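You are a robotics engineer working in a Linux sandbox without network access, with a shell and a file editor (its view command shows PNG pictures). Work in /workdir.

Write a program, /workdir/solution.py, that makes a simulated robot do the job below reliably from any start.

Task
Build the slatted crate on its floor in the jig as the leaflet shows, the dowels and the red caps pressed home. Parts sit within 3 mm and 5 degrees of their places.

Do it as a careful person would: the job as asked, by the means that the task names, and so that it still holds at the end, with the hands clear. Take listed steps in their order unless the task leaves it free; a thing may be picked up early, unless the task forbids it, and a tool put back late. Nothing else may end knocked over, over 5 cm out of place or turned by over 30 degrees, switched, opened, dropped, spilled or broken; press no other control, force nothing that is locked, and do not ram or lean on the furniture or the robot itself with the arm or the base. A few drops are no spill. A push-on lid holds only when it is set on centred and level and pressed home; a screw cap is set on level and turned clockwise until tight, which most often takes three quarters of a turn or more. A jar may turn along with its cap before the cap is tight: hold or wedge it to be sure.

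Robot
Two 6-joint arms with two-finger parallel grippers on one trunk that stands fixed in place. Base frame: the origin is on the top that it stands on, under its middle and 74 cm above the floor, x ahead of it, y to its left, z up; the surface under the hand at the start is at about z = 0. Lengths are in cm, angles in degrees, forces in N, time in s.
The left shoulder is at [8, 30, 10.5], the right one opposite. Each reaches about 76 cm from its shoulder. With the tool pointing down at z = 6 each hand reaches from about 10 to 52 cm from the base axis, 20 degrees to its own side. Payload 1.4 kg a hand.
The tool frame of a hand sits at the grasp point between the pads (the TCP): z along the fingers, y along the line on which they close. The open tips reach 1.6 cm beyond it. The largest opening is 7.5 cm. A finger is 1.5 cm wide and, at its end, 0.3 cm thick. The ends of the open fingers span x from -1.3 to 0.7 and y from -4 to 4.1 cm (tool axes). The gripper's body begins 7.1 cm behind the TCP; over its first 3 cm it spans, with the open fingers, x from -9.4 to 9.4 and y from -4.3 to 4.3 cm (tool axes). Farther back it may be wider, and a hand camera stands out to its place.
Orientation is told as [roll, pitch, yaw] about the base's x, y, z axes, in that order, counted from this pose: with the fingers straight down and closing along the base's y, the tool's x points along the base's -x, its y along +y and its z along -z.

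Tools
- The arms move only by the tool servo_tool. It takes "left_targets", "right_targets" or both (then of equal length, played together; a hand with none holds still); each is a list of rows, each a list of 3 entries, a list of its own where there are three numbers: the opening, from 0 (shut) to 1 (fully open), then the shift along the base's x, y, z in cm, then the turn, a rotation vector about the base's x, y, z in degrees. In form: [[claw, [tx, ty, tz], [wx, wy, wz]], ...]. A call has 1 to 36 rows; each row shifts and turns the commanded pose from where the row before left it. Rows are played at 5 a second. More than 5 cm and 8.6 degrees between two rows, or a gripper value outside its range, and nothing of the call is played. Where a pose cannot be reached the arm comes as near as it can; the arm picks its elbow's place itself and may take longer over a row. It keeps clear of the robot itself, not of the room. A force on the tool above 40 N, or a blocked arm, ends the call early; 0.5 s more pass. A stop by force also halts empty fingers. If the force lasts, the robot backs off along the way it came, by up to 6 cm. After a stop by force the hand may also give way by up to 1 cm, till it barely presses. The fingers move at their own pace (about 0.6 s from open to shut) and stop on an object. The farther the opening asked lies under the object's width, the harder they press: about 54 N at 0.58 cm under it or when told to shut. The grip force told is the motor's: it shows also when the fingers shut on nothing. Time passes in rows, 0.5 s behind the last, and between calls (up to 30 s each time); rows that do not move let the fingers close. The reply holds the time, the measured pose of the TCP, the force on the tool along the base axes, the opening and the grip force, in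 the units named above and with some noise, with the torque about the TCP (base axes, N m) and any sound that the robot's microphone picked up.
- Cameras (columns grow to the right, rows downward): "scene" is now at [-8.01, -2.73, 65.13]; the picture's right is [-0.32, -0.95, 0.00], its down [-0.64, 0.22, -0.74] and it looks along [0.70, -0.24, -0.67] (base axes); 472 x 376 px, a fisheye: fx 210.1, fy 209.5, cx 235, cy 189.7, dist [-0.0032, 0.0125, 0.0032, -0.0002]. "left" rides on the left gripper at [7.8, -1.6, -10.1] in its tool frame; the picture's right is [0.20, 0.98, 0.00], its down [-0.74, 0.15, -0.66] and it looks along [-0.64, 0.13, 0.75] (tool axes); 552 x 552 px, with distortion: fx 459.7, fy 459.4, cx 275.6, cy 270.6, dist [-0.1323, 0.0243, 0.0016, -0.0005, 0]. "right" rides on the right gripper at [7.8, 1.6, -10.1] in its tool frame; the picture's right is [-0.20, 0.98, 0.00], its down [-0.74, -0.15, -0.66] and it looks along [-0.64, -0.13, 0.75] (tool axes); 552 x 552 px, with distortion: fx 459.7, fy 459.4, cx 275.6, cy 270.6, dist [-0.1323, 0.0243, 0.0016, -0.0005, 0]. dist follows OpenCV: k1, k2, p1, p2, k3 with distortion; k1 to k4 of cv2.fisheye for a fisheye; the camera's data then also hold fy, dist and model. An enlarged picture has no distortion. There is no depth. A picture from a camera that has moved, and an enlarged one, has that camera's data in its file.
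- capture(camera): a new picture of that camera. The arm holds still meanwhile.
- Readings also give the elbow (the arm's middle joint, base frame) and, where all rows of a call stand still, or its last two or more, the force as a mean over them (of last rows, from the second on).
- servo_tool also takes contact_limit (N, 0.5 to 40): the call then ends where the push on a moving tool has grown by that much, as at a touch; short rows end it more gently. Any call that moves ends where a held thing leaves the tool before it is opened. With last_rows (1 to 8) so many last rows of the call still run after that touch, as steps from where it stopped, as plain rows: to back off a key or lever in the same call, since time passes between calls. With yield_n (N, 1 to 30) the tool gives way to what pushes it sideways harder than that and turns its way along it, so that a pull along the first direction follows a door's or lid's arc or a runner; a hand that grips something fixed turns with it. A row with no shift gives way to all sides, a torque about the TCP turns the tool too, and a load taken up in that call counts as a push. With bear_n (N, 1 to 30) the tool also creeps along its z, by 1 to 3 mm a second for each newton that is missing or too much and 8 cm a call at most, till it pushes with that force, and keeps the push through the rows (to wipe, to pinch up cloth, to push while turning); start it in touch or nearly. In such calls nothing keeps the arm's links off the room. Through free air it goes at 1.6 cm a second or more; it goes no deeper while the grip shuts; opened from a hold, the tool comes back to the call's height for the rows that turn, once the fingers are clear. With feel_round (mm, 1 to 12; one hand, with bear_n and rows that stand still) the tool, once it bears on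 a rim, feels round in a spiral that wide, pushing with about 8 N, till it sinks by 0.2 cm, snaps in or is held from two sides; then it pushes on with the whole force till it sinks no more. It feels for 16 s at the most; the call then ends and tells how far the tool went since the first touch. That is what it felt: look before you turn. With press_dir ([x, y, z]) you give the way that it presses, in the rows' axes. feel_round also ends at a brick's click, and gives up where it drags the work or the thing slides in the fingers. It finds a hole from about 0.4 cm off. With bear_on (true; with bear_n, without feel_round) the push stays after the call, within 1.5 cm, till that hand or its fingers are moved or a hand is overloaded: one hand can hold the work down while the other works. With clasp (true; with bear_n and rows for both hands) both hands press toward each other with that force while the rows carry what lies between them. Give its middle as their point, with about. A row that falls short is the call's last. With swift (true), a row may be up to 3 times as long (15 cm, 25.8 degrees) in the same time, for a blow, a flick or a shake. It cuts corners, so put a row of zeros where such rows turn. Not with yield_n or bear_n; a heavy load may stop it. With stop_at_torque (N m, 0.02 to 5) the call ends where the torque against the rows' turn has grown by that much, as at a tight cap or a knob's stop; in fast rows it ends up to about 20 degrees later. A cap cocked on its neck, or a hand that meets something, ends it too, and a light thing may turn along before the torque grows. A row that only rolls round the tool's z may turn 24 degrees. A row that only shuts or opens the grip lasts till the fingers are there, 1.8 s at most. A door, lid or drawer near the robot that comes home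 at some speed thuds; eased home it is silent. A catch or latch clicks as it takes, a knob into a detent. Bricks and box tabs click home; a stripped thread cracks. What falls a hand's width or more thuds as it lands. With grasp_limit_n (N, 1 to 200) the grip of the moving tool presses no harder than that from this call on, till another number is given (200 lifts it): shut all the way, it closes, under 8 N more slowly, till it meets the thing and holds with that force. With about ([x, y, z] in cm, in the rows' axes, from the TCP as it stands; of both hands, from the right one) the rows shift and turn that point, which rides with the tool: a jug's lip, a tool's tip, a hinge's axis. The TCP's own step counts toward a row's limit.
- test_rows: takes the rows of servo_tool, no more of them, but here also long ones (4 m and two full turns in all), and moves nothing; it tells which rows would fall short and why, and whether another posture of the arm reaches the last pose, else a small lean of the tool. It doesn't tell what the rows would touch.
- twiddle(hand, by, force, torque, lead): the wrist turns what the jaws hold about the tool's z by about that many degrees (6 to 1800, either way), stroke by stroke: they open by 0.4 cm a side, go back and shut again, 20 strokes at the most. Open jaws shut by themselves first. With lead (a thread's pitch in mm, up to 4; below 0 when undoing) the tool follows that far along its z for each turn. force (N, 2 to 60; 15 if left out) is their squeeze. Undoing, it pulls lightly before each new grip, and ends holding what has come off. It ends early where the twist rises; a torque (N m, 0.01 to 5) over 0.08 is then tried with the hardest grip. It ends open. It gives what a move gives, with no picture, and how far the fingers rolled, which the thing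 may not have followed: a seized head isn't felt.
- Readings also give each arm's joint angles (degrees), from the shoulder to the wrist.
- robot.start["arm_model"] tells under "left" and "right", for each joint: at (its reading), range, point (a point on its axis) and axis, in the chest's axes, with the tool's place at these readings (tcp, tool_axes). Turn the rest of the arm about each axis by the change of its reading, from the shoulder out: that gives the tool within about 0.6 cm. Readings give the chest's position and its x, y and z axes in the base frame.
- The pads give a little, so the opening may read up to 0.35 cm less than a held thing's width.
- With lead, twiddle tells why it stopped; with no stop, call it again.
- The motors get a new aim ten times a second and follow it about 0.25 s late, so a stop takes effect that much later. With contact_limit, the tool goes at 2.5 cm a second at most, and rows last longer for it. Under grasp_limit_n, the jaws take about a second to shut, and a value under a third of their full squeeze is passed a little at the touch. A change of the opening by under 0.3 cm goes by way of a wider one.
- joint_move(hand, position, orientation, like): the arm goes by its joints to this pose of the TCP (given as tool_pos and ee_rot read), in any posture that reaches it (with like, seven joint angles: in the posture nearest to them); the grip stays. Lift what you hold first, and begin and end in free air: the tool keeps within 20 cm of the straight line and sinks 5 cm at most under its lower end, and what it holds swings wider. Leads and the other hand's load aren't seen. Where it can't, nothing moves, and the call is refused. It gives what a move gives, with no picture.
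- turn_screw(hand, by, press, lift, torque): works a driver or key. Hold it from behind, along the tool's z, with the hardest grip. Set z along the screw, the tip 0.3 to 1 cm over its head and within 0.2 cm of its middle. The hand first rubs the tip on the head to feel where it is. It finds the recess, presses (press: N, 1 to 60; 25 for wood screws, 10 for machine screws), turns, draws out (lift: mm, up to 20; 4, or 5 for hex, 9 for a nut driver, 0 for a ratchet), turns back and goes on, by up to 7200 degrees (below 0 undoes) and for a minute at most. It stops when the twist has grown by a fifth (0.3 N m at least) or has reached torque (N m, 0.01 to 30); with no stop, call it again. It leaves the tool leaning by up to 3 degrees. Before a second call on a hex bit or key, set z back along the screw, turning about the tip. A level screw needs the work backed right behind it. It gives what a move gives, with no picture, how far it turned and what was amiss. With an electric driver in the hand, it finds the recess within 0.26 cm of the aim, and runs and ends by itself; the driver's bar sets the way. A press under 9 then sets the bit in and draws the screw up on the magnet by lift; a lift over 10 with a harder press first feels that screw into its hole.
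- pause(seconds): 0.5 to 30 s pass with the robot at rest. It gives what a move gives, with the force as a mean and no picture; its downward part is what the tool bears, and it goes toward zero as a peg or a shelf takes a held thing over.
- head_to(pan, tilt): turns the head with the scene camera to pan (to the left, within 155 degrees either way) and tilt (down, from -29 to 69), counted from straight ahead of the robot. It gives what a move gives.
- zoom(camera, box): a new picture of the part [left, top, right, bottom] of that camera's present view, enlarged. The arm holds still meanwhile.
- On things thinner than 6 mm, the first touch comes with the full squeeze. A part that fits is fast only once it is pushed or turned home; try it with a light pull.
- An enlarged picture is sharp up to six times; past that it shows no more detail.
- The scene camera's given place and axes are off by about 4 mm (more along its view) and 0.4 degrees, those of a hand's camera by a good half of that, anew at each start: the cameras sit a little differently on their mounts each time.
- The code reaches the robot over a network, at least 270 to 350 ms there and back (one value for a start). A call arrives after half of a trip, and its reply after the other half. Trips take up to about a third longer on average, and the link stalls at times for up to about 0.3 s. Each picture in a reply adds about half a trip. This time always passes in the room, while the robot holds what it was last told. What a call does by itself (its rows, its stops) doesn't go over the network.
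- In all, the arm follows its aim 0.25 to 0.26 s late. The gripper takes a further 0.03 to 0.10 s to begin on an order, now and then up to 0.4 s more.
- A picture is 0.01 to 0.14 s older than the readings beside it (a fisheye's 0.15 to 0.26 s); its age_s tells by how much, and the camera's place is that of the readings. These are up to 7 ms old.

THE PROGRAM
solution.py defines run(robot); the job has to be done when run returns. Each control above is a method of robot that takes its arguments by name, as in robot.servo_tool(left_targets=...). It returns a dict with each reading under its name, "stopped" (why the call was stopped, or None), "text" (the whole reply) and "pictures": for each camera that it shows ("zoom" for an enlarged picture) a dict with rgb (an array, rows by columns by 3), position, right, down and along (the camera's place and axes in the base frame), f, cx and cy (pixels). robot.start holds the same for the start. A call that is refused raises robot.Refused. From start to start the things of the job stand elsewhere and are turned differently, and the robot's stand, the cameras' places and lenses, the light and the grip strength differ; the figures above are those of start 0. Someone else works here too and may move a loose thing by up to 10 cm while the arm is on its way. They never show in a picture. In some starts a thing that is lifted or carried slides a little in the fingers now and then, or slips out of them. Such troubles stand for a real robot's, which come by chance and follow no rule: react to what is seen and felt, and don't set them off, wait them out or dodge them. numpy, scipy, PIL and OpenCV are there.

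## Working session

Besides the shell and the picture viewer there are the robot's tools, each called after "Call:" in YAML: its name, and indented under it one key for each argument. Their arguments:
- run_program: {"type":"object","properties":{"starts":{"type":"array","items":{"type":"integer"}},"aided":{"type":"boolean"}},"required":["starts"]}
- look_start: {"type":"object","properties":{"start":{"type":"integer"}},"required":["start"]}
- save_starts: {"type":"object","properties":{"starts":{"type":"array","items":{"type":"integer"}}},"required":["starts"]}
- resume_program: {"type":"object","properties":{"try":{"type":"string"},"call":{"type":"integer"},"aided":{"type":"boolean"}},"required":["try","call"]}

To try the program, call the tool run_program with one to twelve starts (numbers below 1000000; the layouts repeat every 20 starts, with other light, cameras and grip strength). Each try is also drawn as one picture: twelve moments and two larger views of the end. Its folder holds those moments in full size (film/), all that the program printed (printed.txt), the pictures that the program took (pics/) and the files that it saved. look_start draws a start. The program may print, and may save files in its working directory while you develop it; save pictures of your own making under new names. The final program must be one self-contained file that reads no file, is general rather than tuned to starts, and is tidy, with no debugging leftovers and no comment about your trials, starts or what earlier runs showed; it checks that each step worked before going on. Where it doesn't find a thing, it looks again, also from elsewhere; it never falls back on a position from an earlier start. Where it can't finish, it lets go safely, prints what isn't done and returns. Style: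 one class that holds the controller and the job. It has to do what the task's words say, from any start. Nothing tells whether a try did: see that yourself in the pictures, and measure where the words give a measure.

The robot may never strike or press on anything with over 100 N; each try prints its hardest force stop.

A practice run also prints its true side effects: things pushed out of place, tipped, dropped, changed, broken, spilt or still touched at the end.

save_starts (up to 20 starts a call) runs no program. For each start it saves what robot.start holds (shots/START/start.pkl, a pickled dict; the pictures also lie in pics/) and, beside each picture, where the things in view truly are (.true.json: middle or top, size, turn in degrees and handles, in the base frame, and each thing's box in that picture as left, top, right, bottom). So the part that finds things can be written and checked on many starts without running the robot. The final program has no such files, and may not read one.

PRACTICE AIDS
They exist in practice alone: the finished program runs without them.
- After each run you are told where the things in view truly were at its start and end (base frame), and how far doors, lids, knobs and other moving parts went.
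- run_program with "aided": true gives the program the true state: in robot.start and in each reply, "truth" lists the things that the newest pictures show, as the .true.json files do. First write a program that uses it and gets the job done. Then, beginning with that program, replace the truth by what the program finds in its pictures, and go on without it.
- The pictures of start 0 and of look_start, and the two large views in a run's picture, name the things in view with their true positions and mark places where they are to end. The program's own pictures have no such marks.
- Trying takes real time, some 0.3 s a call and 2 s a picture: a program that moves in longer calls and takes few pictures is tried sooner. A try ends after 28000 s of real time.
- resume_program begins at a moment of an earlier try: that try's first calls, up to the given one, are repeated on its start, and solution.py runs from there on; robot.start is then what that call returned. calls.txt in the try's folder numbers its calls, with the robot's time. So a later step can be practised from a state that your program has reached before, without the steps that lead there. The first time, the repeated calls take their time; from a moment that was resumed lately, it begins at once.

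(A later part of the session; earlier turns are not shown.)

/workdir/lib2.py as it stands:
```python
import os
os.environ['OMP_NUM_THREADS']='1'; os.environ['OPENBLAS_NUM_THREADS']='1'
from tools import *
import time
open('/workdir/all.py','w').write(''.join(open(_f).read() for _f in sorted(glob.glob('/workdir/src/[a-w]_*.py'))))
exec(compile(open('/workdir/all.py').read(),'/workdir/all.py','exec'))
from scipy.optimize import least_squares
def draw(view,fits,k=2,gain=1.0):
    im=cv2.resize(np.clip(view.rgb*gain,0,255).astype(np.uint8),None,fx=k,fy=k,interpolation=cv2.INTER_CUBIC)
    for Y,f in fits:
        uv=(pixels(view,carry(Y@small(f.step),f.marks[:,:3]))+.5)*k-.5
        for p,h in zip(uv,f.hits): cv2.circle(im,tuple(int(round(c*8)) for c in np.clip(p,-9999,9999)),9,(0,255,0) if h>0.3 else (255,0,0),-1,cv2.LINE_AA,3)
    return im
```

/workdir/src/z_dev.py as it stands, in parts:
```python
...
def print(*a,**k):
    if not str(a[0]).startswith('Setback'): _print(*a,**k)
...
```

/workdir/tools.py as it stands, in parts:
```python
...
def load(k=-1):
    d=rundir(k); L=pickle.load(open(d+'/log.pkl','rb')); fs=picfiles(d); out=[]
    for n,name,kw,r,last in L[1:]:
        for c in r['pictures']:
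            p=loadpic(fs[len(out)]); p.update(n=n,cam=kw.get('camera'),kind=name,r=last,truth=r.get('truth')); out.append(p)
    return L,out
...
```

```bash
cd /workdir; cat src/k_model* src/m_look*
```

```text
# ---------------------------------------------------------------- the controller and the job

FOOT_TILT = -1.0 * DEG
OFFSET_SPREAD = np.array([0.45, 0.4, 0.5, 2.6, 1.5, 2.7]) * DEG
SAG = np.array([0, 0.012, 0.0, 0.033, 0.06, 0.07]) * DEG          # per cm of the hand's lever
SAG_SPREAD = np.array([0, 0.006, 0.008, 0.02, 0.025, 0.08]) * DEG
BACKLASH = np.array([-0.16, -0.02, 0, 0, -0.09, -0.04]) * DEG
WOBBLE_SPREAD = np.array([0.09, 0.04, 0.05, 0.09, 0.09, 0.09]) * DEG
LEAST_STEP = np.array([0.04, 0.05, 0.06, 0.08, 0.1, 0.13]) * DEG
COMMAND_SPREAD = np.repeat([0.1, 0.2 * DEG], 3)
JOINT_REACH = np.array([40, 40, 35, 25, 20, 14])                  # about how far each joint swings things
PARKED = np.array([-110, 26, 40, 76, 90, 0]) * DEG
TURNED_IN = np.array([39, 29, 41, 76, 90, 0]) * DEG
CALIBRATION_POSES = [(40, 30, 22, 0, 18), (60, 24, 20, 55, 8), (20, 22, 20, 70, 10),
                     (-5, 20, 20, -75, 5), (10, 33, 21, -45, 22), (-45, 17, 20, 10, -3)]
DETOURS = np.array([[0, -5, 0, 0, 0, 0], [0, -12, 0, 0, 0, 0], [0, -25, 0, 0, 0, 0], [0, -10, 8, 0, 0, 0],
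                    [0, -25, 15, 0, 0, 0], [0, -6, -10, 5, 0, 0], [0, -15, -25, 10, 0, 0]]) * DEG
UNCHARTED = balls_at(np.r_[lattice((12, -90, 10), (60, 90, 10), 4), lattice((54, -90, 14), (54, 90, 30), 4)], 3.0)
APPROACHES = [(0, 6.5, 0), (0, 5, 0), (1.5, 5.5, 6), (3, 5, 0), (2, 5, 12), (5, 3, 0), (0, 3.5, 0), (4, 4, 8)]
LOST = 4                                                          # so many pictures in a row miss a lost part
TRIES = 8
SETBACKS = (RuntimeError, ValueError, TypeError, LookupError)
HOVER, BITE, RAISED = 0.27, 0.46, 1.25                            # over and past a mouth; a bar's far end over its own
ASIDES = np.r_[np.zeros((2, 3)), 0.13 * circle(4)]                # where a part is tried round a mouth


class CrateBuilder:
    def __init__(self, robot):
        self.robot = robot
        self.reading = robot.start
        self.state, self.covariance = np.zeros(0), np.zeros((0, 0))
        self.frames = []
        self.arms = {hand: self.new_arm(hand) for hand in SIDE}
        self.parked_balls = {hand: own_balls(link_poses(arm.told, PARKED)) for hand, arm in self.arms.items()}
        self.head = self.new_frame(None, np.eye(4), 0, 0)
        self.head.wide_view = make_view(robot.start["pictures"]["scene"])
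        self.head.camera = self.new_frame(self.head, np.eye(4), (0.3, 0.3, 0.5), 0.45 * DEG)
        self.things, self.lost = [], []
        self.floor = None
        self.fixtures = [block((-99, -199, -9), (99, 199, -0.6))]
        self.furniture = stand_balls()
        self.clutter = UNCHARTED
        self.unsafe = None
        self.album, self.chart = [], new_chart()
        self.cache = {}
        self.todo, self.dowels = leaflet(), {}
        self.attempt, self.snapped = None, False
        self.chance = np.random.default_rng(0)

    # ------------------------------------------------------------ the model of the scene

    def new_state(self, spread, mean=0.0):
        at = slice(len(self.state), len(self.state) + len(spread))
        self.state = np.r_[self.state, mean + np.zeros(len(spread))]
        self.covariance = np.pad(self.covariance, (0, len(spread)))
        self.covariance[at, at] = np.diag(np.square(spread))
        return at

    def new_frame(self, parent, T, shift, angle):
        frame = Record(at=self.new_state(np.zeros(6)), parent=parent, T=T.copy(), hand=None, table=None)
        self.loosen(frame, shift, angle)
        self.frames.append(frame)
        return frame

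    def new_arm(self, hand):
        """An arm as it truly stands; under `told` it is as its motors take it to be."""
        start, told = self.told_pose(hand), Record(hand=hand, parent=Record(T=pose(p=FOOT[hand])), offset=0)
        foot = self.new_frame(None, hinge(1, FOOT_TILT, FOOT[hand]), (2, 1, 0.5), (0.25 * DEG, 0.45 * DEG, 0))
        arm = Record(hand=hand, told=told, parent=foot, q=joints_for(told, start), sense=np.zeros(6), command=start,
                     opening=FULL_GAP, gap=FULL_GAP, offset=np.zeros(6), load=None, width=0.0,
                     doubts=0, shunned=[])
        arm.at = self.new_state(np.r_[OFFSET_SPREAD, SAG_SPREAD, np.full(6, 0.04 * DEG), WOBBLE_SPREAD],
                                np.r_[np.zeros(6), SAG, BACKLASH, np.zeros(6)])
        arm.camera = self.new_frame(arm, CAMERA_MOUNT[hand], (0.15, 0.15, 0.3), 0.22 * DEG)
        self.pin(arm, None, start, 0.15, 10.0)
        return arm

    def new_thing(self, kind, T, shift, angle, parent=None):
        thing = self.new_frame(parent, T, shift, angle)
        thing.shape, thing.missed = SHAPES[kind], 0
        thing.fitted, thing.place, thing.sockets = False, None, {}
        self.things.append(thing)
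        return thing

    def forget(self, thing):
        self.things = [other for other in self.things if other is not thing]
        self.frames = [frame for frame in self.frames if frame is not thing]
        if thing.at.stop == len(self.state):
            rest = slice(thing.at.start)
            self.state, self.covariance = self.state[rest], self.covariance[rest, rest]

    @contextmanager
    def supposing(self):
        """What is entered in the model meanwhile is taken back afterwards."""
        kept = self.state.copy(), self.covariance.copy(), list(self.frames), list(self.things)
        poses = [frame.T for frame in self.frames]
        try:
            yield
        finally:
            self.state, self.covariance, self.frames, self.things = kept
            for frame, T in zip(self.frames, poses):
                frame.T = T

    def loosen(self, frame, shift, angle, anew=False, axes=np.eye(3), pivot=ORIGIN):
        """Admits that a frame may have moved this much; anew, it forgets what was known of it."""
        if anew:
            self.covariance[frame.at], self.covariance[:, frame.at] = 0, 0
        root = twist_map(pose(axes, pivot)) * np.r_[shift * np.ones(3), angle * np.ones(3)]
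        self.covariance[frame.at, frame.at] += root @ root.T

    def attach(self, thing, parent, T, shift, angle):
        """From now on the thing rides with this parent, from the pose T in the base frame."""
        thing.parent, thing.T = parent, inverse(self.where(parent)) @ T
        self.loosen(thing, shift, angle, anew=True, axes=T[:3, :3].T)

    def error_map(self, arm, q, sense):
        """How an arm's part of the state adds to its joint readings."""
        links = link_poses(arm, q)
        weight = levers(arm, links, carry(links[6], (-3, 0, -10)))
        return np.c_[np.eye(6), np.diag(weight), np.diag(sense), np.eye(6)]

    def true_joints(self, arm):
        return arm.q + self.error_map(arm, arm.q, arm.sense) @ self.state[arm.at]

    def where(self, frame):
        """The pose of a thing, a camera or an arm's tool in the base frame."""
        if frame is None:
            return np.eye(4)
        if frame.hand:
            return tool_pose(frame, self.true_joints(frame))
        return self.where(frame.parent) @ frame.T

    def sensitivity(self, frame):
        """How that pose moves with each number of the state."""
        W = np.zeros((6, len(self.state)))
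        while frame is not None:
            if frame.hand:
                twists = joint_twists(frame, link_poses(frame, self.true_joints(frame)))
                W[:, frame.at] = twists @ self.error_map(frame, frame.q, frame.sense)
            else:
                W[:, frame.at] = twist_map(self.where(frame))
            frame = frame.parent
        return W

    def relation(self, frame, origin):
        """A frame's pose as seen from another, its sensitivity to the state, and its covariance."""
        T = self.where(frame)
        H = twist_map(inverse(T)) @ (self.sensitivity(frame) - self.sensitivity(origin))
        return inverse(self.where(origin)) @ T, H, H @ self.covariance @ H.T

    def correct(self, fit, H):
        basis, triangle = np.linalg.qr(fit.rows)
        spread = triangle @ H @ self.covariance
        gain = np.linalg.solve(spread @ (triangle @ H).T + np.eye(len(spread)), spread).T
        self.state += gain @ (basis.T @ fit.target)
        self.covariance -= gain @ spread
        self.covariance = (self.covariance + self.covariance.T) / 2
        for frame in self.frames:
            frame.T = frame.T @ small(self.state[frame.at])
            self.state[frame.at] = 0

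    def pin(self, frame, origin, T, shift, angle):
        """Corrects the model by a frame's pose T as seen from another, known within this shift and angle."""
        Y, H, _ = self.relation(frame, origin)
        rows = np.diag(1 / np.r_[shift * np.ones(3), angle * np.ones(3)])
        self.correct(Record(rows=rows, target=rows @ as_step(inverse(Y) @ T)), H)

    def tie(self, thing, point, dowel):
        """Corrects the model by a dowel running through this point of a thing."""
        Y, H, _ = self.relation(thing, dowel)
        rows = Y[:2, :3] @ np.c_[np.eye(3), np.cross(point, np.eye(3))] / HOLE_PLAY
        self.correct(Record(rows=rows, target=-carry(Y, point)[:2] / HOLE_PLAY), H)

    def note_joints(self, arm, q):
        """Takes new joint readings; the farther the arm went, the less its last wobble tells.

        `sense` tells where each motor stands within its gear's play, from -1 to 1.
        """
        play = np.maximum(-self.state[arm.at][12:18], 0.06 * DEG)
        sense = np.clip(arm.sense + (q - arm.q) / play, -1, 1)
        keep = math.exp(-size(q - arm.q) / (25 * DEG))
        wobble = slice(arm.at.stop - 6, arm.at.stop)
        self.state[wobble] *= keep
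        self.covariance[wobble] *= keep
        self.covariance[:, wobble] *= keep
        shaken = 0.2 * np.minimum(play, size(q - arm.q)) * (1 + np.abs(sense - arm.sense) / 2)
        self.covariance[wobble, wobble] += np.diag((1 - keep ** 2) * WOBBLE_SPREAD ** 2 + shaken ** 2)
        arm.q, arm.sense = q, sense
        arm.offset = self.true_joints(arm) - q

    def told_pose(self, hand):
        R = Rotation.from_euler("xyz", self.reading[hand + "_ee_rot"], degrees=True).as_matrix()
        return pose(R, self.reading[hand + "_tool_pos"]) @ POINT_DOWN

    def robot_screen(self, camera):
        """The arms as a solid, grown enough to cover all that they may hide from this camera."""
        pieces = []
        for hand, arm in self.arms.items():
            links = body_poses(arm, self.true_joints(arm))
            hand_solid = placed(gripper(hand, round(arm.gap, 1)).solid, links[6])
            if camera is arm.camera:
                pieces += [grown(hand_solid[:-2], 0.12), grown(arm_solid(links), 0.8)]
            else:
                pieces += [grown(hand_solid, 0.25), grown(arm_solid(links), 0.8)]
        return np.concatenate(pieces)

    def attend(self, view):
        """Turns to a picture, and frees what was worked out from the last one."""
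        if view.camera is self.head.camera:
            self.head.T = view.told
        if view.cache is not self.cache:
            self.cache.clear()
            self.cache = view.cache

    def solids(self, margin, without=None):
        things = [placed(thing.shape.solid, self.where(thing)) for thing in self.things if thing is not without]
        return grown(np.concatenate(things + self.fixtures), margin)

    def sight(self, view, thing, need=0.25):
        """Corrects the model by what a picture shows of a thing.

        Returns the fit if it was seen, False if it is missing, None if the picture can't tell.
        """
        self.attend(view)
        Y, H, covariance = self.relation(thing, view.camera)
        if not in_frame(view, pixels(view, carry(Y, thing.shape.balls[::5, :3]))).any():
            return None
        screen = placed(np.r_[view.screen, self.solids(0.11, thing)], inverse(self.where(view.camera)))

        def marks_at(Y):
            eye = inverse(Y)[:3, 3]
            marks = shown_marks(view, Y, outline(thing.shape, eye, view.focal[0]), screen)
            return marks[~hidden(thing.shape.solid, eye, marks[:, :3], -0.03)] if thing.shape.edges else marks

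        fit = fit_outline(view, Y, covariance, marks_at)
        if fit is None:
            return None
        seen = fit.support > need + 2 / len(fit.marks) and fit.surprise < 30
        seen = seen and (thing.fitted or ends_agree(thing.shape, fit))
        if seen:
            self.correct(fit, H)
            self.update_view(view)
        view.fits.append((thing, Y, Record(step=fit.step, marks=fit.marks[:, :3].astype(np.float16), hits=fit.hits.astype(np.float16), support=fit.support, surprise=fit.surprise), seen))  #DEV
        in_hand = thing.parent is view.camera.parent
        return fit if seen else False if len(fit.marks) > 28 or in_hand else None

    def adopt_likeliest(self, thing, views, suppose, weights):
        """Adopts that of some weighted suppositions under which the pictures show a thing best; True if they do."""
        def worth(supposition):
            suppose(supposition)
            fits = [self.sight(view, thing, 0.33) for view in views]
            return sum((fit.hits - 0.33).sum() for fit in fits if fit)

        worths = {}
        for supposition, weight in weights.items():
            with self.supposing():
                worths[supposition] = weight * worth(supposition)
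        self.say("  likeliest", [(key, round(worths[key])) for key in sorted(worths, key=worths.get)[:-6:-1]])  #DEV
        return worth(max(worths, key=worths.get)) > 4

    def update_view(self, view):
        T = self.where(view.camera)
        if view.camera.parent.hand:
            view.screen = placed(view.screen, T @ inverse(view.T))
        view.T = T

    def register(self, view):
        """Places a camera roughly, by all things in its picture at once. False if they don't fit."""
        self.attend(view)
        Y, H, covariance = self.relation(self.floor, view.camera)

        def marks_at(Y):
            lines = []
            for thing in self.things:
                T = inverse(self.floor.T) @ self.where(thing)
                lines += [np.c_[carry(T, line[:, :3]), line[:, 3:] @ T[:3, :3].T]
                          for line in outline(thing.shape, inverse(Y @ T)[:3, 3], view.focal[0])]
            return shown_marks(view, Y, lines, placed(view.screen, inverse(view.T)))

        fit = fit_outline(view, Y, covariance, marks_at)
        if fit is None or fit.support < 0.5 or len(fit.marks) < 80:
            return False
        self.correct(Record(rows=fit.rows / 12, target=fit.target / 12), H)
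        self.update_view(view)
        return True

    def sight_fingers(self, view, arm):
        """Places a hand's camera by the tips of its open fingers."""
        Y, H, covariance = self.relation(arm, arm.camera)
        fit = fit_outline(view, Y, covariance, lambda Y: shown_marks(view, Y, finger_outline(), view.screen[:0]))
        if fit.support > 0.4:
            self.correct(fit, H)
            view.T = self.where(view.camera)
            view.screen = self.robot_screen(view.camera)
< truncated lines 296-303 >
...    self.head.T = view.told
        else:
            arm = camera.parent
            self.note_joints(arm, joints_for(arm.told, view.told @ inverse(CAMERA_MOUNT[arm.hand])))
        view.T, view.screen = self.where(camera), self.robot_screen(camera)
        view.fits = []  #DEV
        return view

    def hand_view(self, arm):
        return self.adopt(self.ask("capture", camera=arm.hand)["pictures"][arm.hand], arm.camera)

    def turn_head(self, pan, tilt):
        self.ask("head_to", pan=float(np.clip(pan / DEG, -100, 100)), tilt=float(np.clip(tilt / DEG, 30, 66)))
        self.head.wide_view = make_view(self.ask("capture", camera="scene")["pictures"]["scene"])

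    def zoom(self, direction, half):
        """An enlarged picture of the scene camera: this many pixels each way round a direction."""
        wide = self.head.wide_view
        centre = pixels(wide, direction @ wide.told[:3, :3])
        centre = np.clip(centre, half, np.array(wide.rgb.shape[1::-1]) - half)
        reply = self.ask("zoom", camera="scene", box=[int(edge) for edge in np.r_[centre - half, centre + half]])
        return self.adopt(reply["pictures"]["zoom"], self.head.camera)

    def scene_view(self, point, radius):
        """An enlarged picture of what lies within a radius of a point."""
        line = point - self.head.wide_view.told[:3, 3]
        if unit(line) @ self.head.wide_view.told[:3, 2] < math.cos(25 * DEG):
            self.turn_head(heading(line), math.asin(-unit(line)[2]))
            line = point - self.head.wide_view.told[:3, 3]
        return self.zoom(line, int(np.clip(self.head.wide_view.focal[0] * radius / size(line), 40, 90)))

    def study(self, view, *done):
        """Corrects the model by all other things in a picture, and notes loose ones that aren't in their place."""
        for thing in self.things:
            if not any(thing is other for other in done):
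                seen = self.sight(view, thing, 0.35)
                if seen is not None and thing.parent is None and not thing.fitted:
                    thing.missed = 0 if seen else thing.missed + 1
                    if thing.missed == 2:
                        self.loosen_lying(thing, 0.4, 2 * DEG)
        view.T = self.where(view.camera)
        return view

    def viewpoint(self, arm, points, distances, elevations, crosswise=None):
        """Joint angles from which a hand's camera has a good view of some points, best across a given heading."""
        hand, other, target = arm.hand, self.arms[OTHER[arm.hand]], points.mean(0)
        links = body_poses(other, self.true_joints(other))
        balls = np.r_[self.obstacles(), arm_balls(other, links) + [0, 0, 0, 3]]
        if other.load:
            balls = np.r_[balls, carry_balls(self.where(other.load), other.load.shape.balls) + [0, 0, 0, 3]]
        screen = np.concatenate([arm_solid(links), placed(gripper(other.hand, round(other.gap, 1)).solid, links[6])])
        now, options = self.true_joints(arm), []
        mounts = [hinge(2, spin) @ hinge(0, -11 * DEG) @ inverse(CAMERA_MOUNT[hand]) for spin in np.arange(12) * 30 * DEG]
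        for azimuth, elevation in itertools.product(np.arange(24) * 15 * DEG, np.array(elevations) * DEG):
            frame = hinge(2, azimuth, target) @ hinge(1, math.pi / 2 + elevation)
            for distance, mount in itertools.product(distances, mounts):
                options.append(joints_for(arm, shifted(frame, -distance * frame[:3, 2]) @ mount))
        options = [now] + [q for q in options if q is not None and joint_room(arm, q) > 4 * DEG and q[1] > -40 * DEG
                           and abs(q[4] - math.pi / 2) < 55 * DEG and q[1:4].sum() > 115 * DEG]

        def first_cost(q):
            line = target - carry(tool_pose(arm, q), CAMERA_MOUNT[hand][:3, 3])
            along = 0 if crosswise is None else abs(math.cos(heading(line) - crosswise))
            return size(line) / 25 + along + min(size((q - now) * JOINT_REACH) / 4, 0.4) + size(q - now) / 10

        best, least = None, np.inf
        for cost, q in sorted(((first_cost(q), q) for q in options), key=lambda entry: entry[0]):
            if cost >= least:
                break
            tool = tool_pose(arm, q)
            camera = tool @ CAMERA_MOUNT[hand]
            rays = carry(inverse(camera), points)
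            own = np.r_[placed(gripper(hand, FULL_GAP).solid[:-2], tool), arm_solid(body_poses(arm, q))[:2]]
            shown = (np.abs(rays[:, :2]).max(1) < 0.58 * rays[:, 2]) & ~hidden(np.r_[screen, own], camera[:3, 3], points, 0.3)
            cost += 3 * (1 - shown.mean())
            if shown.mean() > 0.4 and cost < least and self.room(arm, q, FULL_GAP, balls) > 2:
                best, least = q, cost
        return best

    def post(self, arm, points, distances=(22, 30, 40), elevations=(35, 50, 65), crosswise=None):
        """Takes an empty hand to where its camera sees the points. False if there is no such place."""
        q = self.viewpoint(arm, points, distances, elevations, crosswise)
        stations = None if q is None else self.route(arm, q, FULL_GAP, 1.6, 25)
        if stations is not None and (size(q - stations[0]) > 1e-6 or arm.opening < FULL_GAP):
            self.go_along(arm, stations, FULL_GAP)
        return stations is not None

    # ------------------------------------------------------------ finding the parts

    def loose(self, kind):
        return [thing for thing in self.things if thing.shape.name == kind and not thing.fitted]

    def wanting(self):
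        """The kinds of which fewer are known than the crate takes."""
        known, needed = [thing.shape.name for thing in self.things], [place.kind for place in leaflet()]
        return {kind for kind in needed if known.count(kind) < needed.count(kind)}

    def sweep(self, side):
        """Enlarged pictures of the table to the left (1), ahead (0) or to the right (-1)."""
        self.turn_head(55 * side * DEG, 52 * DEG)
        tiles = [(45 * side, 40), (75 * side, 40), (40 * side, 64), (80 * side, 62)]
        tiles = tiles if side else [(-15, 40), (15, 40), (0, 64)]
        return [self.zoom((hinge(2, pan * DEG) @ hinge(1, tilt * DEG))[:3, 0], 55) for pan, tilt in tiles]

    def survey(self):
        """Finds the floor, the rack and the loose parts, and calibrates cameras and arms on them."""
        for hand, arm in self.arms.items():
            self.sight_fingers(self.hand_view(arm), arm)
            T = self.where(arm)
            self.glide(arm, aimed(T[:3, 3] + 11 * EZ, heading(T[:3, 3] - FOOT[hand]), 30 * DEG), 1.5, learn=0)
            self.persist(self.park, arm)
        views = [view for side in (0, 1, -1) for view in self.sweep(side)]
        self.head.camera.table = table_tint(views)
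        self.find_floor(views)
        for view in views:
            self.take_stock(view)
        for hand, arm in self.arms.items():
            self.persist(self.travel, arm, TURNED_IN)
            for view in self.sweep(SIDE[hand]):
                self.take_stock(view)
            self.persist(self.calibrate, arm)
            self.persist(self.park, arm)
        self.persist(self.find_rack)
        self.persist(self.search, [])
        self.chart_surroundings()
        self.album, self.chart = [], None

    def find_floor(self, views):
        """Enters the crate's floor, and places the scene camera by seeing it with the head turned either way."""
        for y in (0, 25, -25, 50, -50):
            chart = new_chart()
            for view in views:
                add_to_chart(chart, view)
            T = chart_floor(chart)
            if T is not None:
                self.floor = self.new_thing("floor", T, (1.5, 1.5, 0.02), (0.002, 0.002, 2 * DEG))
                if self.sight(self.scene_view(T[:3, 3], 20), self.floor, 0.5):
                    break
                self.forget(self.floor)
            views = [self.scene_view(np.array([35, y, FLOOR_TOP]), 30)]
        else:
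            raise RuntimeError("the crate's floor is nowhere to be seen")
        self.floor.fitted = True
        centre = self.floor.T[:3, 3]
        for aside in (-45 * DEG, 45 * DEG):
            self.turn_head(heading(centre + 13 * EX) + aside, 55 * DEG)
            self.study(self.zoom(centre - self.head.wide_view.told[:3, 3], 55))

    def calibrate(self, arm):
        """Looks at the table from postures that differ in every joint, then at the floor if that showed too little."""
        views = []

        def look():
            views.append(self.hand_view(arm))
            self.sight_fingers(views[-1], arm)
            arm.camera.table = table_tint(views)
            if self.register(views[-1]) or sum(view.camera is arm.camera for view in self.album) > 1:
                self.take_stock(views[-1])

        for swing, out, height, yaw, pitch in CALIBRATION_POSES:
            swing, yaw = -SIDE[arm.hand] * DEG * np.array([swing, swing + yaw])
            T = aimed(carry(hinge(2, swing, FOOT[arm.hand]), (out, 0, height)), yaw, pitch * DEG)
            self.travel(arm, within_stops(arm, joints_for(arm, T), 7 * DEG))
            look()
        for crosswise in np.array([90, 0, 45, 135]) * DEG:
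            if sum(view.camera is arm.camera for view in self.album) > 2:
                return
            if self.post(arm, self.on_floor(SOCKETS), crosswise=crosswise):
                look()
        raise RuntimeError(f"the {arm.hand} hand's camera doesn't show the parts")

    def take_stock(self, view):
        """Studies a picture, keeps it, and enters the wanted parts that it shows."""
        self.album.append(self.study(view))
        if self.wanting() - {"dowel"}:
            add_to_chart(self.chart, view, [self.solids(0.0)])
            camera = view.T
            for kind, T in chart_bars(self.chart) + chart_caps(self.chart):
                self.try_part(view, kind, T, camera)

    def try_part(self, view, kind, T, camera):
        """Enters a wanted part that seems to lie at T to a camera at that pose, if its outline fits there."""
        if kind in self.wanting() and clearance(self.solids(0.0), carry_balls(T, SHAPES[kind].balls)) > -0.9:
            thing = self.new_thing(kind, T, 0, 0)
            self.loosen(thing, (3, 3, 0.01), (0.001, 0.001, 10 * DEG), axes=T[:3, :3].T)
            self.pin(thing, view.camera, inverse(camera) @ T, 0.4, 2.5 * DEG)
            if not self.sight(view, thing, 0.5):
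                self.forget(thing)

    def find_rack(self):
        """Enters the dowels, once a hand sees all four from the side where the pictures suggest a row of rods."""
        chart = new_chart()
        for view in self.album:
            add_rods(chart, view)
        for attempt in range(6):
            T = chart_rack(chart)
            if T is None:
                break
            feet = carry(T, np.outer(RACK_HOLES, EX) + RACK_FOOT * EZ)
            arm = self.nearest_arms(T[:3, 3])[attempt % 3 // 2]
            self.park(self.arms[OTHER[arm.hand]])
            if not self.post(arm, np.r_[feet + 4 * EZ, feet + 13 * EZ], (28, 36), (25, 35, 45),
                             heading(T[:3, 0]) + attempt * (-1) ** attempt * 15 * DEG):
                continue
            view = self.hand_view(arm)
            self.take_stock(view)
            add_rods(chart, view)
            rack = self.new_frame(None, chart_rack(chart), (0.7, 0.7, 0.02), (0, 0, 5 * DEG))
            dowels = [self.new_thing("dowel", pose(p=(x, 0, RACK_FOOT)), (0.05, 0.05, 0), (0.02, 0.02, 0), rack)
                      for x in RACK_HOLES]
            if sum(bool(self.sight(view, dowel, 0.45)) for dowel in dowels) > 2:
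                self.study(self.scene_view(T[:3, 3] + 7 * EZ, 16))
                self.add_fixture(rack.T, [RACK_BOX])
                return
            for frame in (*reversed(dowels), rack):
                self.forget(frame)
        raise RuntimeError("the dowels are nowhere to be seen")

    def add_fixture(self, T, boxes):
        self.fixtures += [placed(block(*box), T) for box in boxes]
        self.furniture = np.concatenate([self.furniture] + [carry_balls(T, box_balls(*box)) for box in boxes])

    def nearest_arms(self, point):
        return sorted(self.arms.values(), key=lambda arm: size(point - FOOT[arm.hand]))

    def search(self, looked):
        """Looks with the hands for what is still wanted: at stray holes and where no picture has shown the table."""
        chart, charted, centre = new_chart(), 0, self.floor.T[:3, 3]
        spots = lattice((-4, -80, 1), (64, 80, 1), 4)
        for _ in range(5):
            if not self.wanting():
                return
            for view in self.album[charted:]:
                add_to_chart(chart, view, [self.solids(0.2)])
            charted = len(self.album)
            around = spots[:, None] + lattice((-4, -4, 0), (4, 4, 0), 2)
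            tints = read_chart(chart.tint, around)
            known = KDTree(self.obstacles()[:-len(self.clutter), :2]).query(around[..., :2])[0] < 2.5
            worth = 6 * np.clip(read_chart(cv2.dilate(chart.holes, disc(3)), spots) - 0.72, 0, 1)
            worth += (np.isnan(tints[..., 0]) & ~known).mean(1) - size(spots - centre) / 60
            worth -= sum(2.4 * (size(spots - spot) < 10) for spot in (*looked[-3:], *FOOT.values(), centre))
            worth -= sum(0.6 * (size(spots - spot) < 10) for spot in looked)
            looked.append(spots[worth.argmax()])
            for arm in self.nearest_arms(looked[-1]):
                self.park(self.arms[OTHER[arm.hand]])
                area = looked[-1] + lattice((-12, -12, 0), (12, 12, 0), 4)
                if self.post(arm, area, (30, 37, 45), (45, 60, 75), crosswise=len(looked)):
                    self.take_stock(self.hand_view(arm))
                    break
        if self.wanting():
            raise RuntimeError("parts are missing: " + ", ".join(sorted(self.wanting())))

    def chart_surroundings(self):
        """Notes what else stands on the table, and where there is bare table to put a part down."""
        self.add_fixture(self.floor.T, JIG_BOXES)
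        chart = new_chart()
        for view in sorted(self.album, key=lambda view: view.camera is self.head.camera):
            add_to_chart(chart, view, [self.solids(0.3)])
        balls = chart_clutter(chart)
        parts = np.concatenate([carry(self.where(thing), thing.shape.balls[:, :3]) for thing in self.things])
        near = KDTree(np.r_[parts[:, :2], self.furniture[:, :2]])
        self.clutter = np.r_[balls[(near.query(balls[:, :2])[0] > 2.3) & (balls[:, 0] > -6)],
                             chart_backdrop(chart, self.floor.T[0, 3] + 15)]
        spots = lattice((-4, -90, 0), (66, 90, 0), 1.0)
        tints = read_chart(chart.barest, spots)
        bare = has_colour(tints, "table") | (near.query(spots[:, :2])[0] < 3.5)
        bare |= np.isnan(tints[:, 0]) & (elbow_room(spots) < 10) & (spots[:, 0] > 2)
        self.unsafe = spots[~ndimage.binary_closing(bare.reshape(71, -1), iterations=2).ravel()]
```

```bash
cd /workdir; ls runs/028_start501 runs/028_start501/pics | head -80; grep -v "would fall\|in reach" runs/028_start501/printed.txt | sed 's/np.float64//g' | cut -c1-200 | head -70; cat mk.py
```

```text
runs/028_start501:
calls.txt
film
film.png
log.pkl
log.txt
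moves.pkl
pics
printed.txt
solution.py
state0.pkl
state2.pkl
state24.pkl
state3.pkl
state41.pkl
state6.pkl
state61.pkl
state63.pkl
state67.pkl
state70.pkl
views.pkl

runs/028_start501/pics:
1029_zoom.json
1029_zoom.png
1030_left.json
1030_left.png
1033_left.json
1033_left.png
1034_zoom.json
1034_zoom.png
1037_zoom.json
1037_zoom.png
1039_right.json
1039_right.png
1043_left.json
1043_left.png
1045_left.json
1045_left.png
1049_right.json
1049_right.png
1051_right.json
1051_right.png
1053_right.json
1053_right.png
1056_zoom.json
1056_zoom.png
1059_right.json
1059_right.png
1062_left.json
1062_left.png
1065_left.json
1065_left.png
1069_right.json
1069_right.png
1070_right.json
1070_right.png
1071_right.json
1071_right.png
1074_zoom.json
1074_zoom.png
1076_right.json
1076_right.png
1081_left.json
1081_left.png
1084_zoom.json
1084_zoom.png
1086_right.json
1086_right.png
1088_zoom.json
1088_zoom.png
1090_right.json
1090_right.png
1092_right.json
1092_right.png
1094_right.json
1094_right.png
1097_right.json
1097_right.png
Stopped because the left arm stopped (stopped in row 7 (left hand): the force on the tool passed its limit at 40 N (the readings are from after the stop); the commanded pose is now the measured one). 
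done calls 73 pics 28 real 701 cpu 62 left 7
import sys,glob,base64,zlib
s=''.join(open(f).read() for f in sorted(glob.glob('/workdir/src/[a-w]_*.py')))
if 'final' in sys.argv: s=''.join(l for l in s.splitlines(True) if '#DEV' not in l)
else:
    s+=open('/workdir/src/z_dev.py').read()
    for a in sys.argv[1:]:
        if a.endswith('.pkl'): s=s.replace('RESUME=None','RESUME=%r'%base64.b64encode(zlib.compress(open(a,'rb').read())))
        elif a.isdigit(): s=s.replace('STOP_AFTER=99','STOP_AFTER='+a)
        else: s+=open(a).read()
compile(s,'s','exec'); open('/workdir/solution.py','w').write(s); print(len(s.splitlines()),'lines')
```

```bash
cd /workdir; grep -v "would fall\|in reach" runs/028_start501/log.txt | sed 's/np.float64//g' | cut -c1-210 | head -50; cat vv.py c44.py; cat c22.py | head -20
```

```text
0 fit [('long', [2, 3], 6.4)] === t 1719.7 real 0
1     v 1 s f0:59 h1:86 s3:36X21 s4:38X43 s5:57 g9:44X18 l10:43 l11:65 l12:75 d14:46 d15:33X26 d16:11X19 d17:79 g18:53 | d14[0,0,-11] d15[0,-3,0] d16[-1,0,-1] d17[0,0,0]
2     v 2 l h2:81 s3:51 g9:57 l12:71 s13:56 g18:50 | d14[0,0,-11] d15[0,-3,0] d16[-1,0,-1] d17[0,0,0]
2   likeliest [(((4.8999999999999995), (1.4)), 29), (((4.8999999999999995), (2.0999999999999996)), 28), (((4.8999999999999995), (2.8)), 28), (((4.199999999999999), (2.0999999999999996)), 28), (((4.1999999999999
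2   home [False, None] [-1.1  2.3 10.9] [ 0.2  7.9 49.4]
2 SETBACK the long slat isn't in its place @ fit is_home
3 fit [('long', [2, 3], 6.4)] === t 1727.1 real 68
3 pick left long [29.2 10.4 13. ] cost 1.1 gap 4.4 at [ 0.2 -0.   1.2] pitch/roll [19.  -1.3] q [ 38.   2.  99.  67.  75. -50.]
5     v 5 l f0:10X20 h1:67 h2:69 s3:15X31 c8:80 l10:23X19 l12:8X40 s13:13X22 d17:21X38 g18:5X22 | d17[8,6,-9]
6 SETBACK the long slat isn't where it was @ fit deliver fetch pick check_lying
6 fit [('long', [2, 3], 6.4)] === t 1734.3 real 107
6 locate long [29.2 10.4 13. ]
8     v 8 s f0:23X29 h1:82 s3:15X33 s4:29X31 s5:26X17 c6:83 c7:82 c8:25X42 g9:12X67 l10:22X39 l11:21X44 l12:15X75 s13:26X13 d14:22X38 d15:19X48 d16:21X48 d17:15X38 g18:13X43 c19:79 | d17[8,6,-9]
10     v 10 r f0:19X51 h1:72 s3:14X50 s4:17X46 s5:12X28 c6:42 c8:83 g9:8X25 l11:12X17 l12:14X47 s13:23X37 d14:2X38 d15:2X50 d16:7X50 g18:19X24 c19:43X24 | d17[8,6,-9]
10   located long 10.376228909317083 [25.3  5.7  2.1] [-0.2  1.  -0.1] [0.9 0.2 0.4] -0.8608669310482737
10   located long 0.39267838715273573 [26.1  6.   3.2] [-0.2  1.  -0.1] [1.  0.2 0.2] -0.6368733757413905
14     v 14 l f0:12X61 s3:13X34 s4:14X52 s5:6X33 c7:84 c8:78 g9:7X47 l10:13X16 l11:4X29 s13:6X38 d15:2X42 | d17[8,6,-9]
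16     v 16 l f0:12X36 h1:45 s3:10X34 s4:6X14 c7:82 c8:7X44 g9:8X40 l10:17X22 l11:10X25 s13:12X29 d15:2X38 g18:13X14 c19:81 | d17[8,6,-9]
20     v 20 r f0:13X69 s3:16X50 s4:19X60 s5:10X42 c6:82 c7:82 c8:46 g9:10X59 l11:19X52 l12:18X21 s13:9X42 d15:20X50 d16:4X19 c19:73 | d17[8,6,-9]
22     v 22 r f0:16X37 h1:58 s4:11X38 s5:18X30 c7:83 c8:40X42 g9:13X45 l10:25X42 l11:12X35 l12:13X59 d14:15X38 g18:21X45 | d17[8,6,-9]
24     v 24 r f0:17X42 s3:6X23 s4:9X64 s5:16X36 c6:83 c7:83 c8:30X34 g9:15X44 l10:17X15 l11:16X36 l12:8X31 s13:13X17 d15:3X51 d16:7X24 g18:6X22 c19:85 | d17[8,6,-9]
24   located long 3.899996525281135 [21.4  6.4  5.5] [0.2 0.9 0.5] [ 0.8 -0.4  0.5] -1.6132137185531321
24 fit [('long', [2, 3], 6.4)] === t 1820.1 real 221
24 locate long [29.2 10.4 13. ]
27     v 27 s f0:19X27 h1:80 s3:14X29 s4:31X30 s5:25X17 c6:78 c7:78 c8:42 g9:17X67 l10:26X39 l11:18X44 l12:14X75 s13:28X13 d14:22X38 d15:23X48 d16:23X48 d17:23X38 g18:16X43 c19:68 | d17[8,6,-9]
29     v 29 r f0:15X48 h1:73 s3:12X50 s4:12X45 s5:11X28 c6:42 c8:80 g9:14X24 l10:15X14 l11:9X17 l12:17X52 s13:16X38 d14:3X38 d15:12X50 d16:6X50 g18:17X24 c19:35X26 | d17[8,6,-9]
29   located long 11.820576430306108 [24.6  4.7  2.9] [ 0.2 -1.   0.2] [0.8 0.3 0.5] -0.15764525001199214
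29   located long 11.271299832661462 [24.6  4.7  2.9] [ 0.2 -1.   0.2] [-0.9 -0.3 -0.4] -0.024307642307017874
29   located long 5.932355809169742 [24.6  4.7  3. ] [ 0.2 -1.   0.2] [0.7 0.3 0.6] -0.02243504045033906
32     v 32 l f0:9X59 s3:18X29 s4:8X59 s5:7X41 c7:35X42 g9:10X46 l10:22X21 l11:11X32 l12:16X15 s13:11X23 d15:5X20 g18:16X18 | d17[11,5,-16]
35     v 35 l f0:10X22 h1:14X20 s3:13X17 c6:18X44 c7:15X44 c8:5X44 s13:8X24 c19:31X20 | 
39     v 39 r f0:12X55 s3:14X24 s4:20X42 s5:21X33 c6:79 c7:30X44 c8:12X42 g9:13X45 l10:19X21 l11:8X41 l12:10X34 s13:7X19 d16:5X51 g18:18X24 c19:66 | 
40     v 40 r f0:13X55 s3:9X25 s4:22X42 s5:18X32 c6:79 c7:29X44 c8:20X42 g9:15X45 l10:16X21 l11:7X41 l12:10X33 s13:12X19 d16:6X51 g18:18X24 c19:62 | 
41     v 41 r f0:15X55 s3:8X25 s4:22X42 s5:14X33 c6:77 c7:27X44 c8:21X42 g9:12X45 l10:18X22 l11:6X42 l12:9X33 s13:8X19 d16:5X51 g18:19X24 c19:58 | 
41 fit [('long', [2, 3], 6.4)] === t 1895.9 real 474
41 locate long [29.2 10.4 13. ]
44     v 44 s f0:24X27 h1:80 s3:17X29 s4:42 s5:13X17 c6:31X42 g7:31X67 l8:22X39 l9:21X44 l10:12X75 s11:12X13 d12:18X38 d13:27X48 d14:13X48 d15:1X38 g16:17X43 c17:76 | 
46     v 46 r f0:8X58 h1:76 s3:15X48 s4:15X47 s5:8X29 c6:81 g7:11X32 l8:15X26 l9:7X19 l10:14X31 s11:10X47 d12:12X38 d13:4X50 d14:8X50 g16:7X28 | 
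50     v 50 l f0:6X66 s3:12X41 s4:11X46 s5:8X36 g7:12X47 l9:2X29 s11:9X37 d13:2X25 | 
50   located long 4.222218996098773 [27.4 -2.4  2.4] [ 1.  -0.3 -0. ] [-0.3 -1.  -0.1] -0.7124685133389299
50 locate cap [18.5 10.6  0. ]
53     v 53 s f0:20X27 h1:83 s3:15X33 s4:42 s5:17X17 c6:28X42 g7:25X69 l8:19X39 l9:17X40 l10:12X75 s11:9X13 d12:10X18 d13:28X48 d14:13X48 d15:0X38 g16:12X43 c17:81 l18:49 | 
55     v 55 r f0:10X29 s3:5X37 s4:20X23 s5:15X19 c6:79 g7:10X29 l9:13X22 l10:0X14 s11:16X30 d13:0X18 g16:8X17 c17:66 l18:11X49 | 
55   located cap 25.152358662341662 [18.3 10.7 -0. ] [ 1. -0.  0.] [-0.  0.  1.] 0.529013559176839
55 locate cap [19.7 -2.1  0. ]
57     v 57 s f0:21X27 h1:81 h2:75 s3:18X29 s4:45 s5:12X17 c6:34X42 g7:28X69 l8:20X39 l9:21X40 l10:12X53 s11:13X13 d13:32X48 d14:12X48 d15:1X38 g16:14X42 c17:79 l18:52 c19:67 | 
59     v 59 r f0:26X29 s3:18X38 s4:21X23 s5:21X19 c6:79 g7:14X31 l9:10X23 l10:5X16 s11:13X28 d13:0X32 g16:10X15 c17:66 l18:9X49 c19:80 | 
59   located cap 23.03664034502042 [15.1 -1.   0. ] [ 1. -0.  0.] [-0. -0.  1.] 0.0488043315371014
59 pick right long [27.3 -2.4  2.5] cost 8.9 gap 4.4 at [-2.5 -1.  -0.1] pitch/roll [ 3.6 11.2] q [  59.    7.  119.   45.   83. -105.]
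61     v 61 r s3:14X21 c6:7X35 g7:2X17 d14:27/12X23 c19:7X21 c20:18X17 | 
# vv.py RUN n1 n2 ... [kind=cap] [half=70] [raw] : logged views with fitted marks
from lib2 import *
def vv(run,ns,kind=None,half=70,raw=False,cols=3,size=500,out='/workdir/v/a.png'):
    d=rundir(run); V={v[0]:v for v in pickle.load(open(d+'/views.pkl','rb'))}; fs=picfiles(d); ims=[]
    for n in ns:
        _,k,c,F=V[n]; view=make_view(loadpic(fs[k])); H,W=view.rgb.shape[:2]
        c0=np.array([W/2,H/2]); h=max(W,H)/2
        if kind:
            C=[x for x in F if x[0]==kind]
            if C:
                P=[pixels(view,carry(x[1],x[2])).mean(0) for x in C]; c0=min(P,key=lambda p:size_(p-[W/2,H/2])); h=half
        z=size/(2*h); M=np.array([[z,0,size/2-z*c0[0]],[0,z,size/2-z*c0[1]]])
        im=cv2.warpAffine(view.rgb,M,(size,size),flags=cv2.INTER_CUBIC)
        if not raw:
            for name,Y,m,hits,s,Y0 in F:
                uv=pixels(view,carry(Y,m))@M[:,:2].T+M[:,2]
                for p,hh in zip(uv,hits): cv2.circle(im,tuple(int(round(c*8)) for c in np.clip(p,-9999,9999)),8,((0,255,0) if s else (0,200,255)) if hh>0.3 else (255,0,255),-1,cv2.LINE_AA,3)
        ims.append(im)
    sheet(ims,out,cols,labels=[f'{n} {V[n][2]}' for n in ns])
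size_=size
if __name__=='__main__':
    kw=dict(a.split('=') for a in sys.argv[2:] if '=' in a); kw={k:(int(v) if v.isdigit() else v) for k,v in kw.items()}
    vv(sys.argv[1],[int(a) for a in sys.argv[2:] if a.isdigit()],**kw)
from c22 import *
def at(d,run,n,L={}):
    if run not in L: r=rundir(run); L[run]=({e[0]:e for e in pickle.load(open(r+'/log.pkl','rb'))},{v[0]:v for v in pickle.load(open(r+'/views.pkl','rb'))},picfiles(r))
    log,V,fs=L[run]; d.n=n
    d.reading=next(log[m][3] for m in range(n,-1,-1) if 'left_tool_pos' in log[m][3])
    for a in d.arms.values(): d.read_arm(a)
    _,k,c,F=V[n]; d.truth=log[n][3].get('truth')
    return d.adopt(loadpic(fs[k]),d.head.camera if c=='scene' else d.arms[c].camera)
def loc(run,st,kind,ns):
    d=state(rundir(run)+f'/state{st}.pkl'); d.out=sys.stdout
    for a in d.arms.values():
        if a.load: d.attach(a.load,None,d.where(a.load),0,0); a.load.missed=LOST; a.load=None
    t=[t for t in d.things if t.missed>=LOST][0]; last=d.where(t); d.forget(t); centre=last[:3,3]*[1,1,0]; views=[]
    cov=KDTree(np.r_[d.unsafe[:,:2],d.clutter[:,:2]])
    for n in ns:
        views.append(CrateBuilder.study(d,at(d,run,n))); t0=time.time(); G=d.guess_poses(kind,centre,18,views,cov)
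        d.say('guesses',[(g[0][:3,3],len(g)) for g in G],round(time.time()-t0,1))
        if len(views)>1 and d.enter_best(kind,sum(G,[last]),views): d.say('OK',d.things[-1].T[:3,3],d.things[-1].T[2,:3]*57,[x['centre'] for x in d.truth if KIND.get(x['name'])==kind],round(time.time()-t0,1)); break
if __name__=='__main__':
    loc('018_start205',782,'long',[785,797,807]); loc('018_start218',492,'long',[498,501])
from rp import *
def top(d):
    k=3; im=np.full((90*k,190*k,3),255,np.uint8); px=lambda p:(int((95-p[1])*k),int((75-p[0])*k))
    for p in d.unsafe: cv2.circle(im,px(p),2,(200,200,200),-1)
    for B,c in ((d.obstacles(),(0,120,0)),(d.furniture[d.furniture[:,2]<5],(0,0,0)),(d.clutter,(255,0,0)),(d.clutter[d.clutter[:,2]>5],(0,0,255))):
        for p in B: cv2.circle(im,px(p),1,c,-1)
    return im
def state(f):
    d=Dev(Replay('011_start0'),io.StringIO()); d.restore(open(f,'rb').read()); d.checkpoint=lambda:None; return d
if __name__=='__main__': sheet([top(state(f)) for f in sys.argv[1:]],cols=4,size=340,labels=sys.argv[1:])
```

```bash
cd /workdir; python vv.py 028_start501 1 2 5 8 10 raw=1 cols=3 size=450; sed -n 960,975p runs/028_start501/calls.txt | cut -c1-260; python - <<'E'
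import pickle
L=pickle.load(open('/workdir/runs/028_start501/log.pkl','rb'))
for e in L[:6]:
    r=e[3]; print(e[0],e[1],{k:(len(v),v[0],v[-1]) if isinstance(v,list) and k.endswith('targets') else v for k,v in e[2].items()})
    print('   ',[(k,r[k]) for k in r if k.endswith(('tool_pos','ee_rot','finger_gap','wrist_force'))])
E
```

```text
960 1704.3 s zoom
961 1704.8 s capture
962 1705.4 s capture
963 1713.8 s servo_tool
964 1715.8 s servo_tool
965 1717.7 s servo_tool
966 1719.7 s servo_tool
967 1720.0 s zoom
968 1720.5 s capture
969 1727.1 s servo_tool
970 1734.3 s servo_tool
971 1734.7 s capture
972 1735.2 s zoom
973 1743.5 s servo_tool
974 1743.8 s zoom
975 1752.5 s servo_tool
0 start {}
    [('left_tool_pos', [28.47, 10.4, 14.51]), ('left_ee_rot', [90.0, -6.9, -92.8]), ('left_wrist_force', [0.9, -2.0, -5.8]), ('left_finger_gap', 4.65), ('right_tool_pos', [-8.84, -72.16, 28.71]), ('right_ee_rot', [2.8, -39.0, -113.8]), ('right_wrist_force', [-0.6, -1.9, 1.7]), ('right_finger_gap', 7.5)]
1 zoom {'camera': 'scene', 'box': [234, 119, 328, 213]}
    []
2 capture {'camera': 'left'}
    []
3 servo_tool {'left_targets': (6, [0.6133333333333333, [-0.06744753624229105, 0.2791185745251994, 0.9819730737458947], [-2.1196081150150303, -0.3968150711709474, 0.017600252698459273]], [0.6133333333333333, [0.0, 0.0, 0.0], [0.0, 0.0, 0.0]])}
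    [('left_tool_pos', [28.26, 10.93, 16.32]), ('left_ee_rot', [90.8, -11.2, -92.8]), ('left_wrist_force', [0.7, -2.7, -7.4]), ('left_finger_gap', 4.65), ('right_tool_pos', [-8.84, -72.16, 28.68]), ('right_ee_rot', [2.8, -39.0, -113.8]), ('right_wrist_force', [-0.2, -0.2, 0.8]), ('right_finger_gap', 7.5)]
4 servo_tool {'left_targets': (31, [np.float64(0.5866666666666667), [0.5882359585562007, -0.6728607821086197, 0.5396062627909721], [1.7718465794751888, 0.4543222125815381, -0.812536063571627]], [np.float64(0.5866666666666667), [0.0, 0.0, 0.0], [0.0, 0.0, 0.0]])}
    [('left_tool_pos', [29.56, 10.99, 20.83]), ('left_ee_rot', [1.0, -18.7, -92.0]), ('left_wrist_force', [-1.3, 0.6, -1.7]), ('left_finger_gap', 4.38), ('right_tool_pos', [-8.85, -72.15, 28.66]), ('right_ee_rot', [2.8, -38.9, -113.8]), ('right_wrist_force', [-0.5, 0.8, 0.5]), ('right_finger_gap', 7.5)]
5 capture {'camera': 'left'}
    []
```

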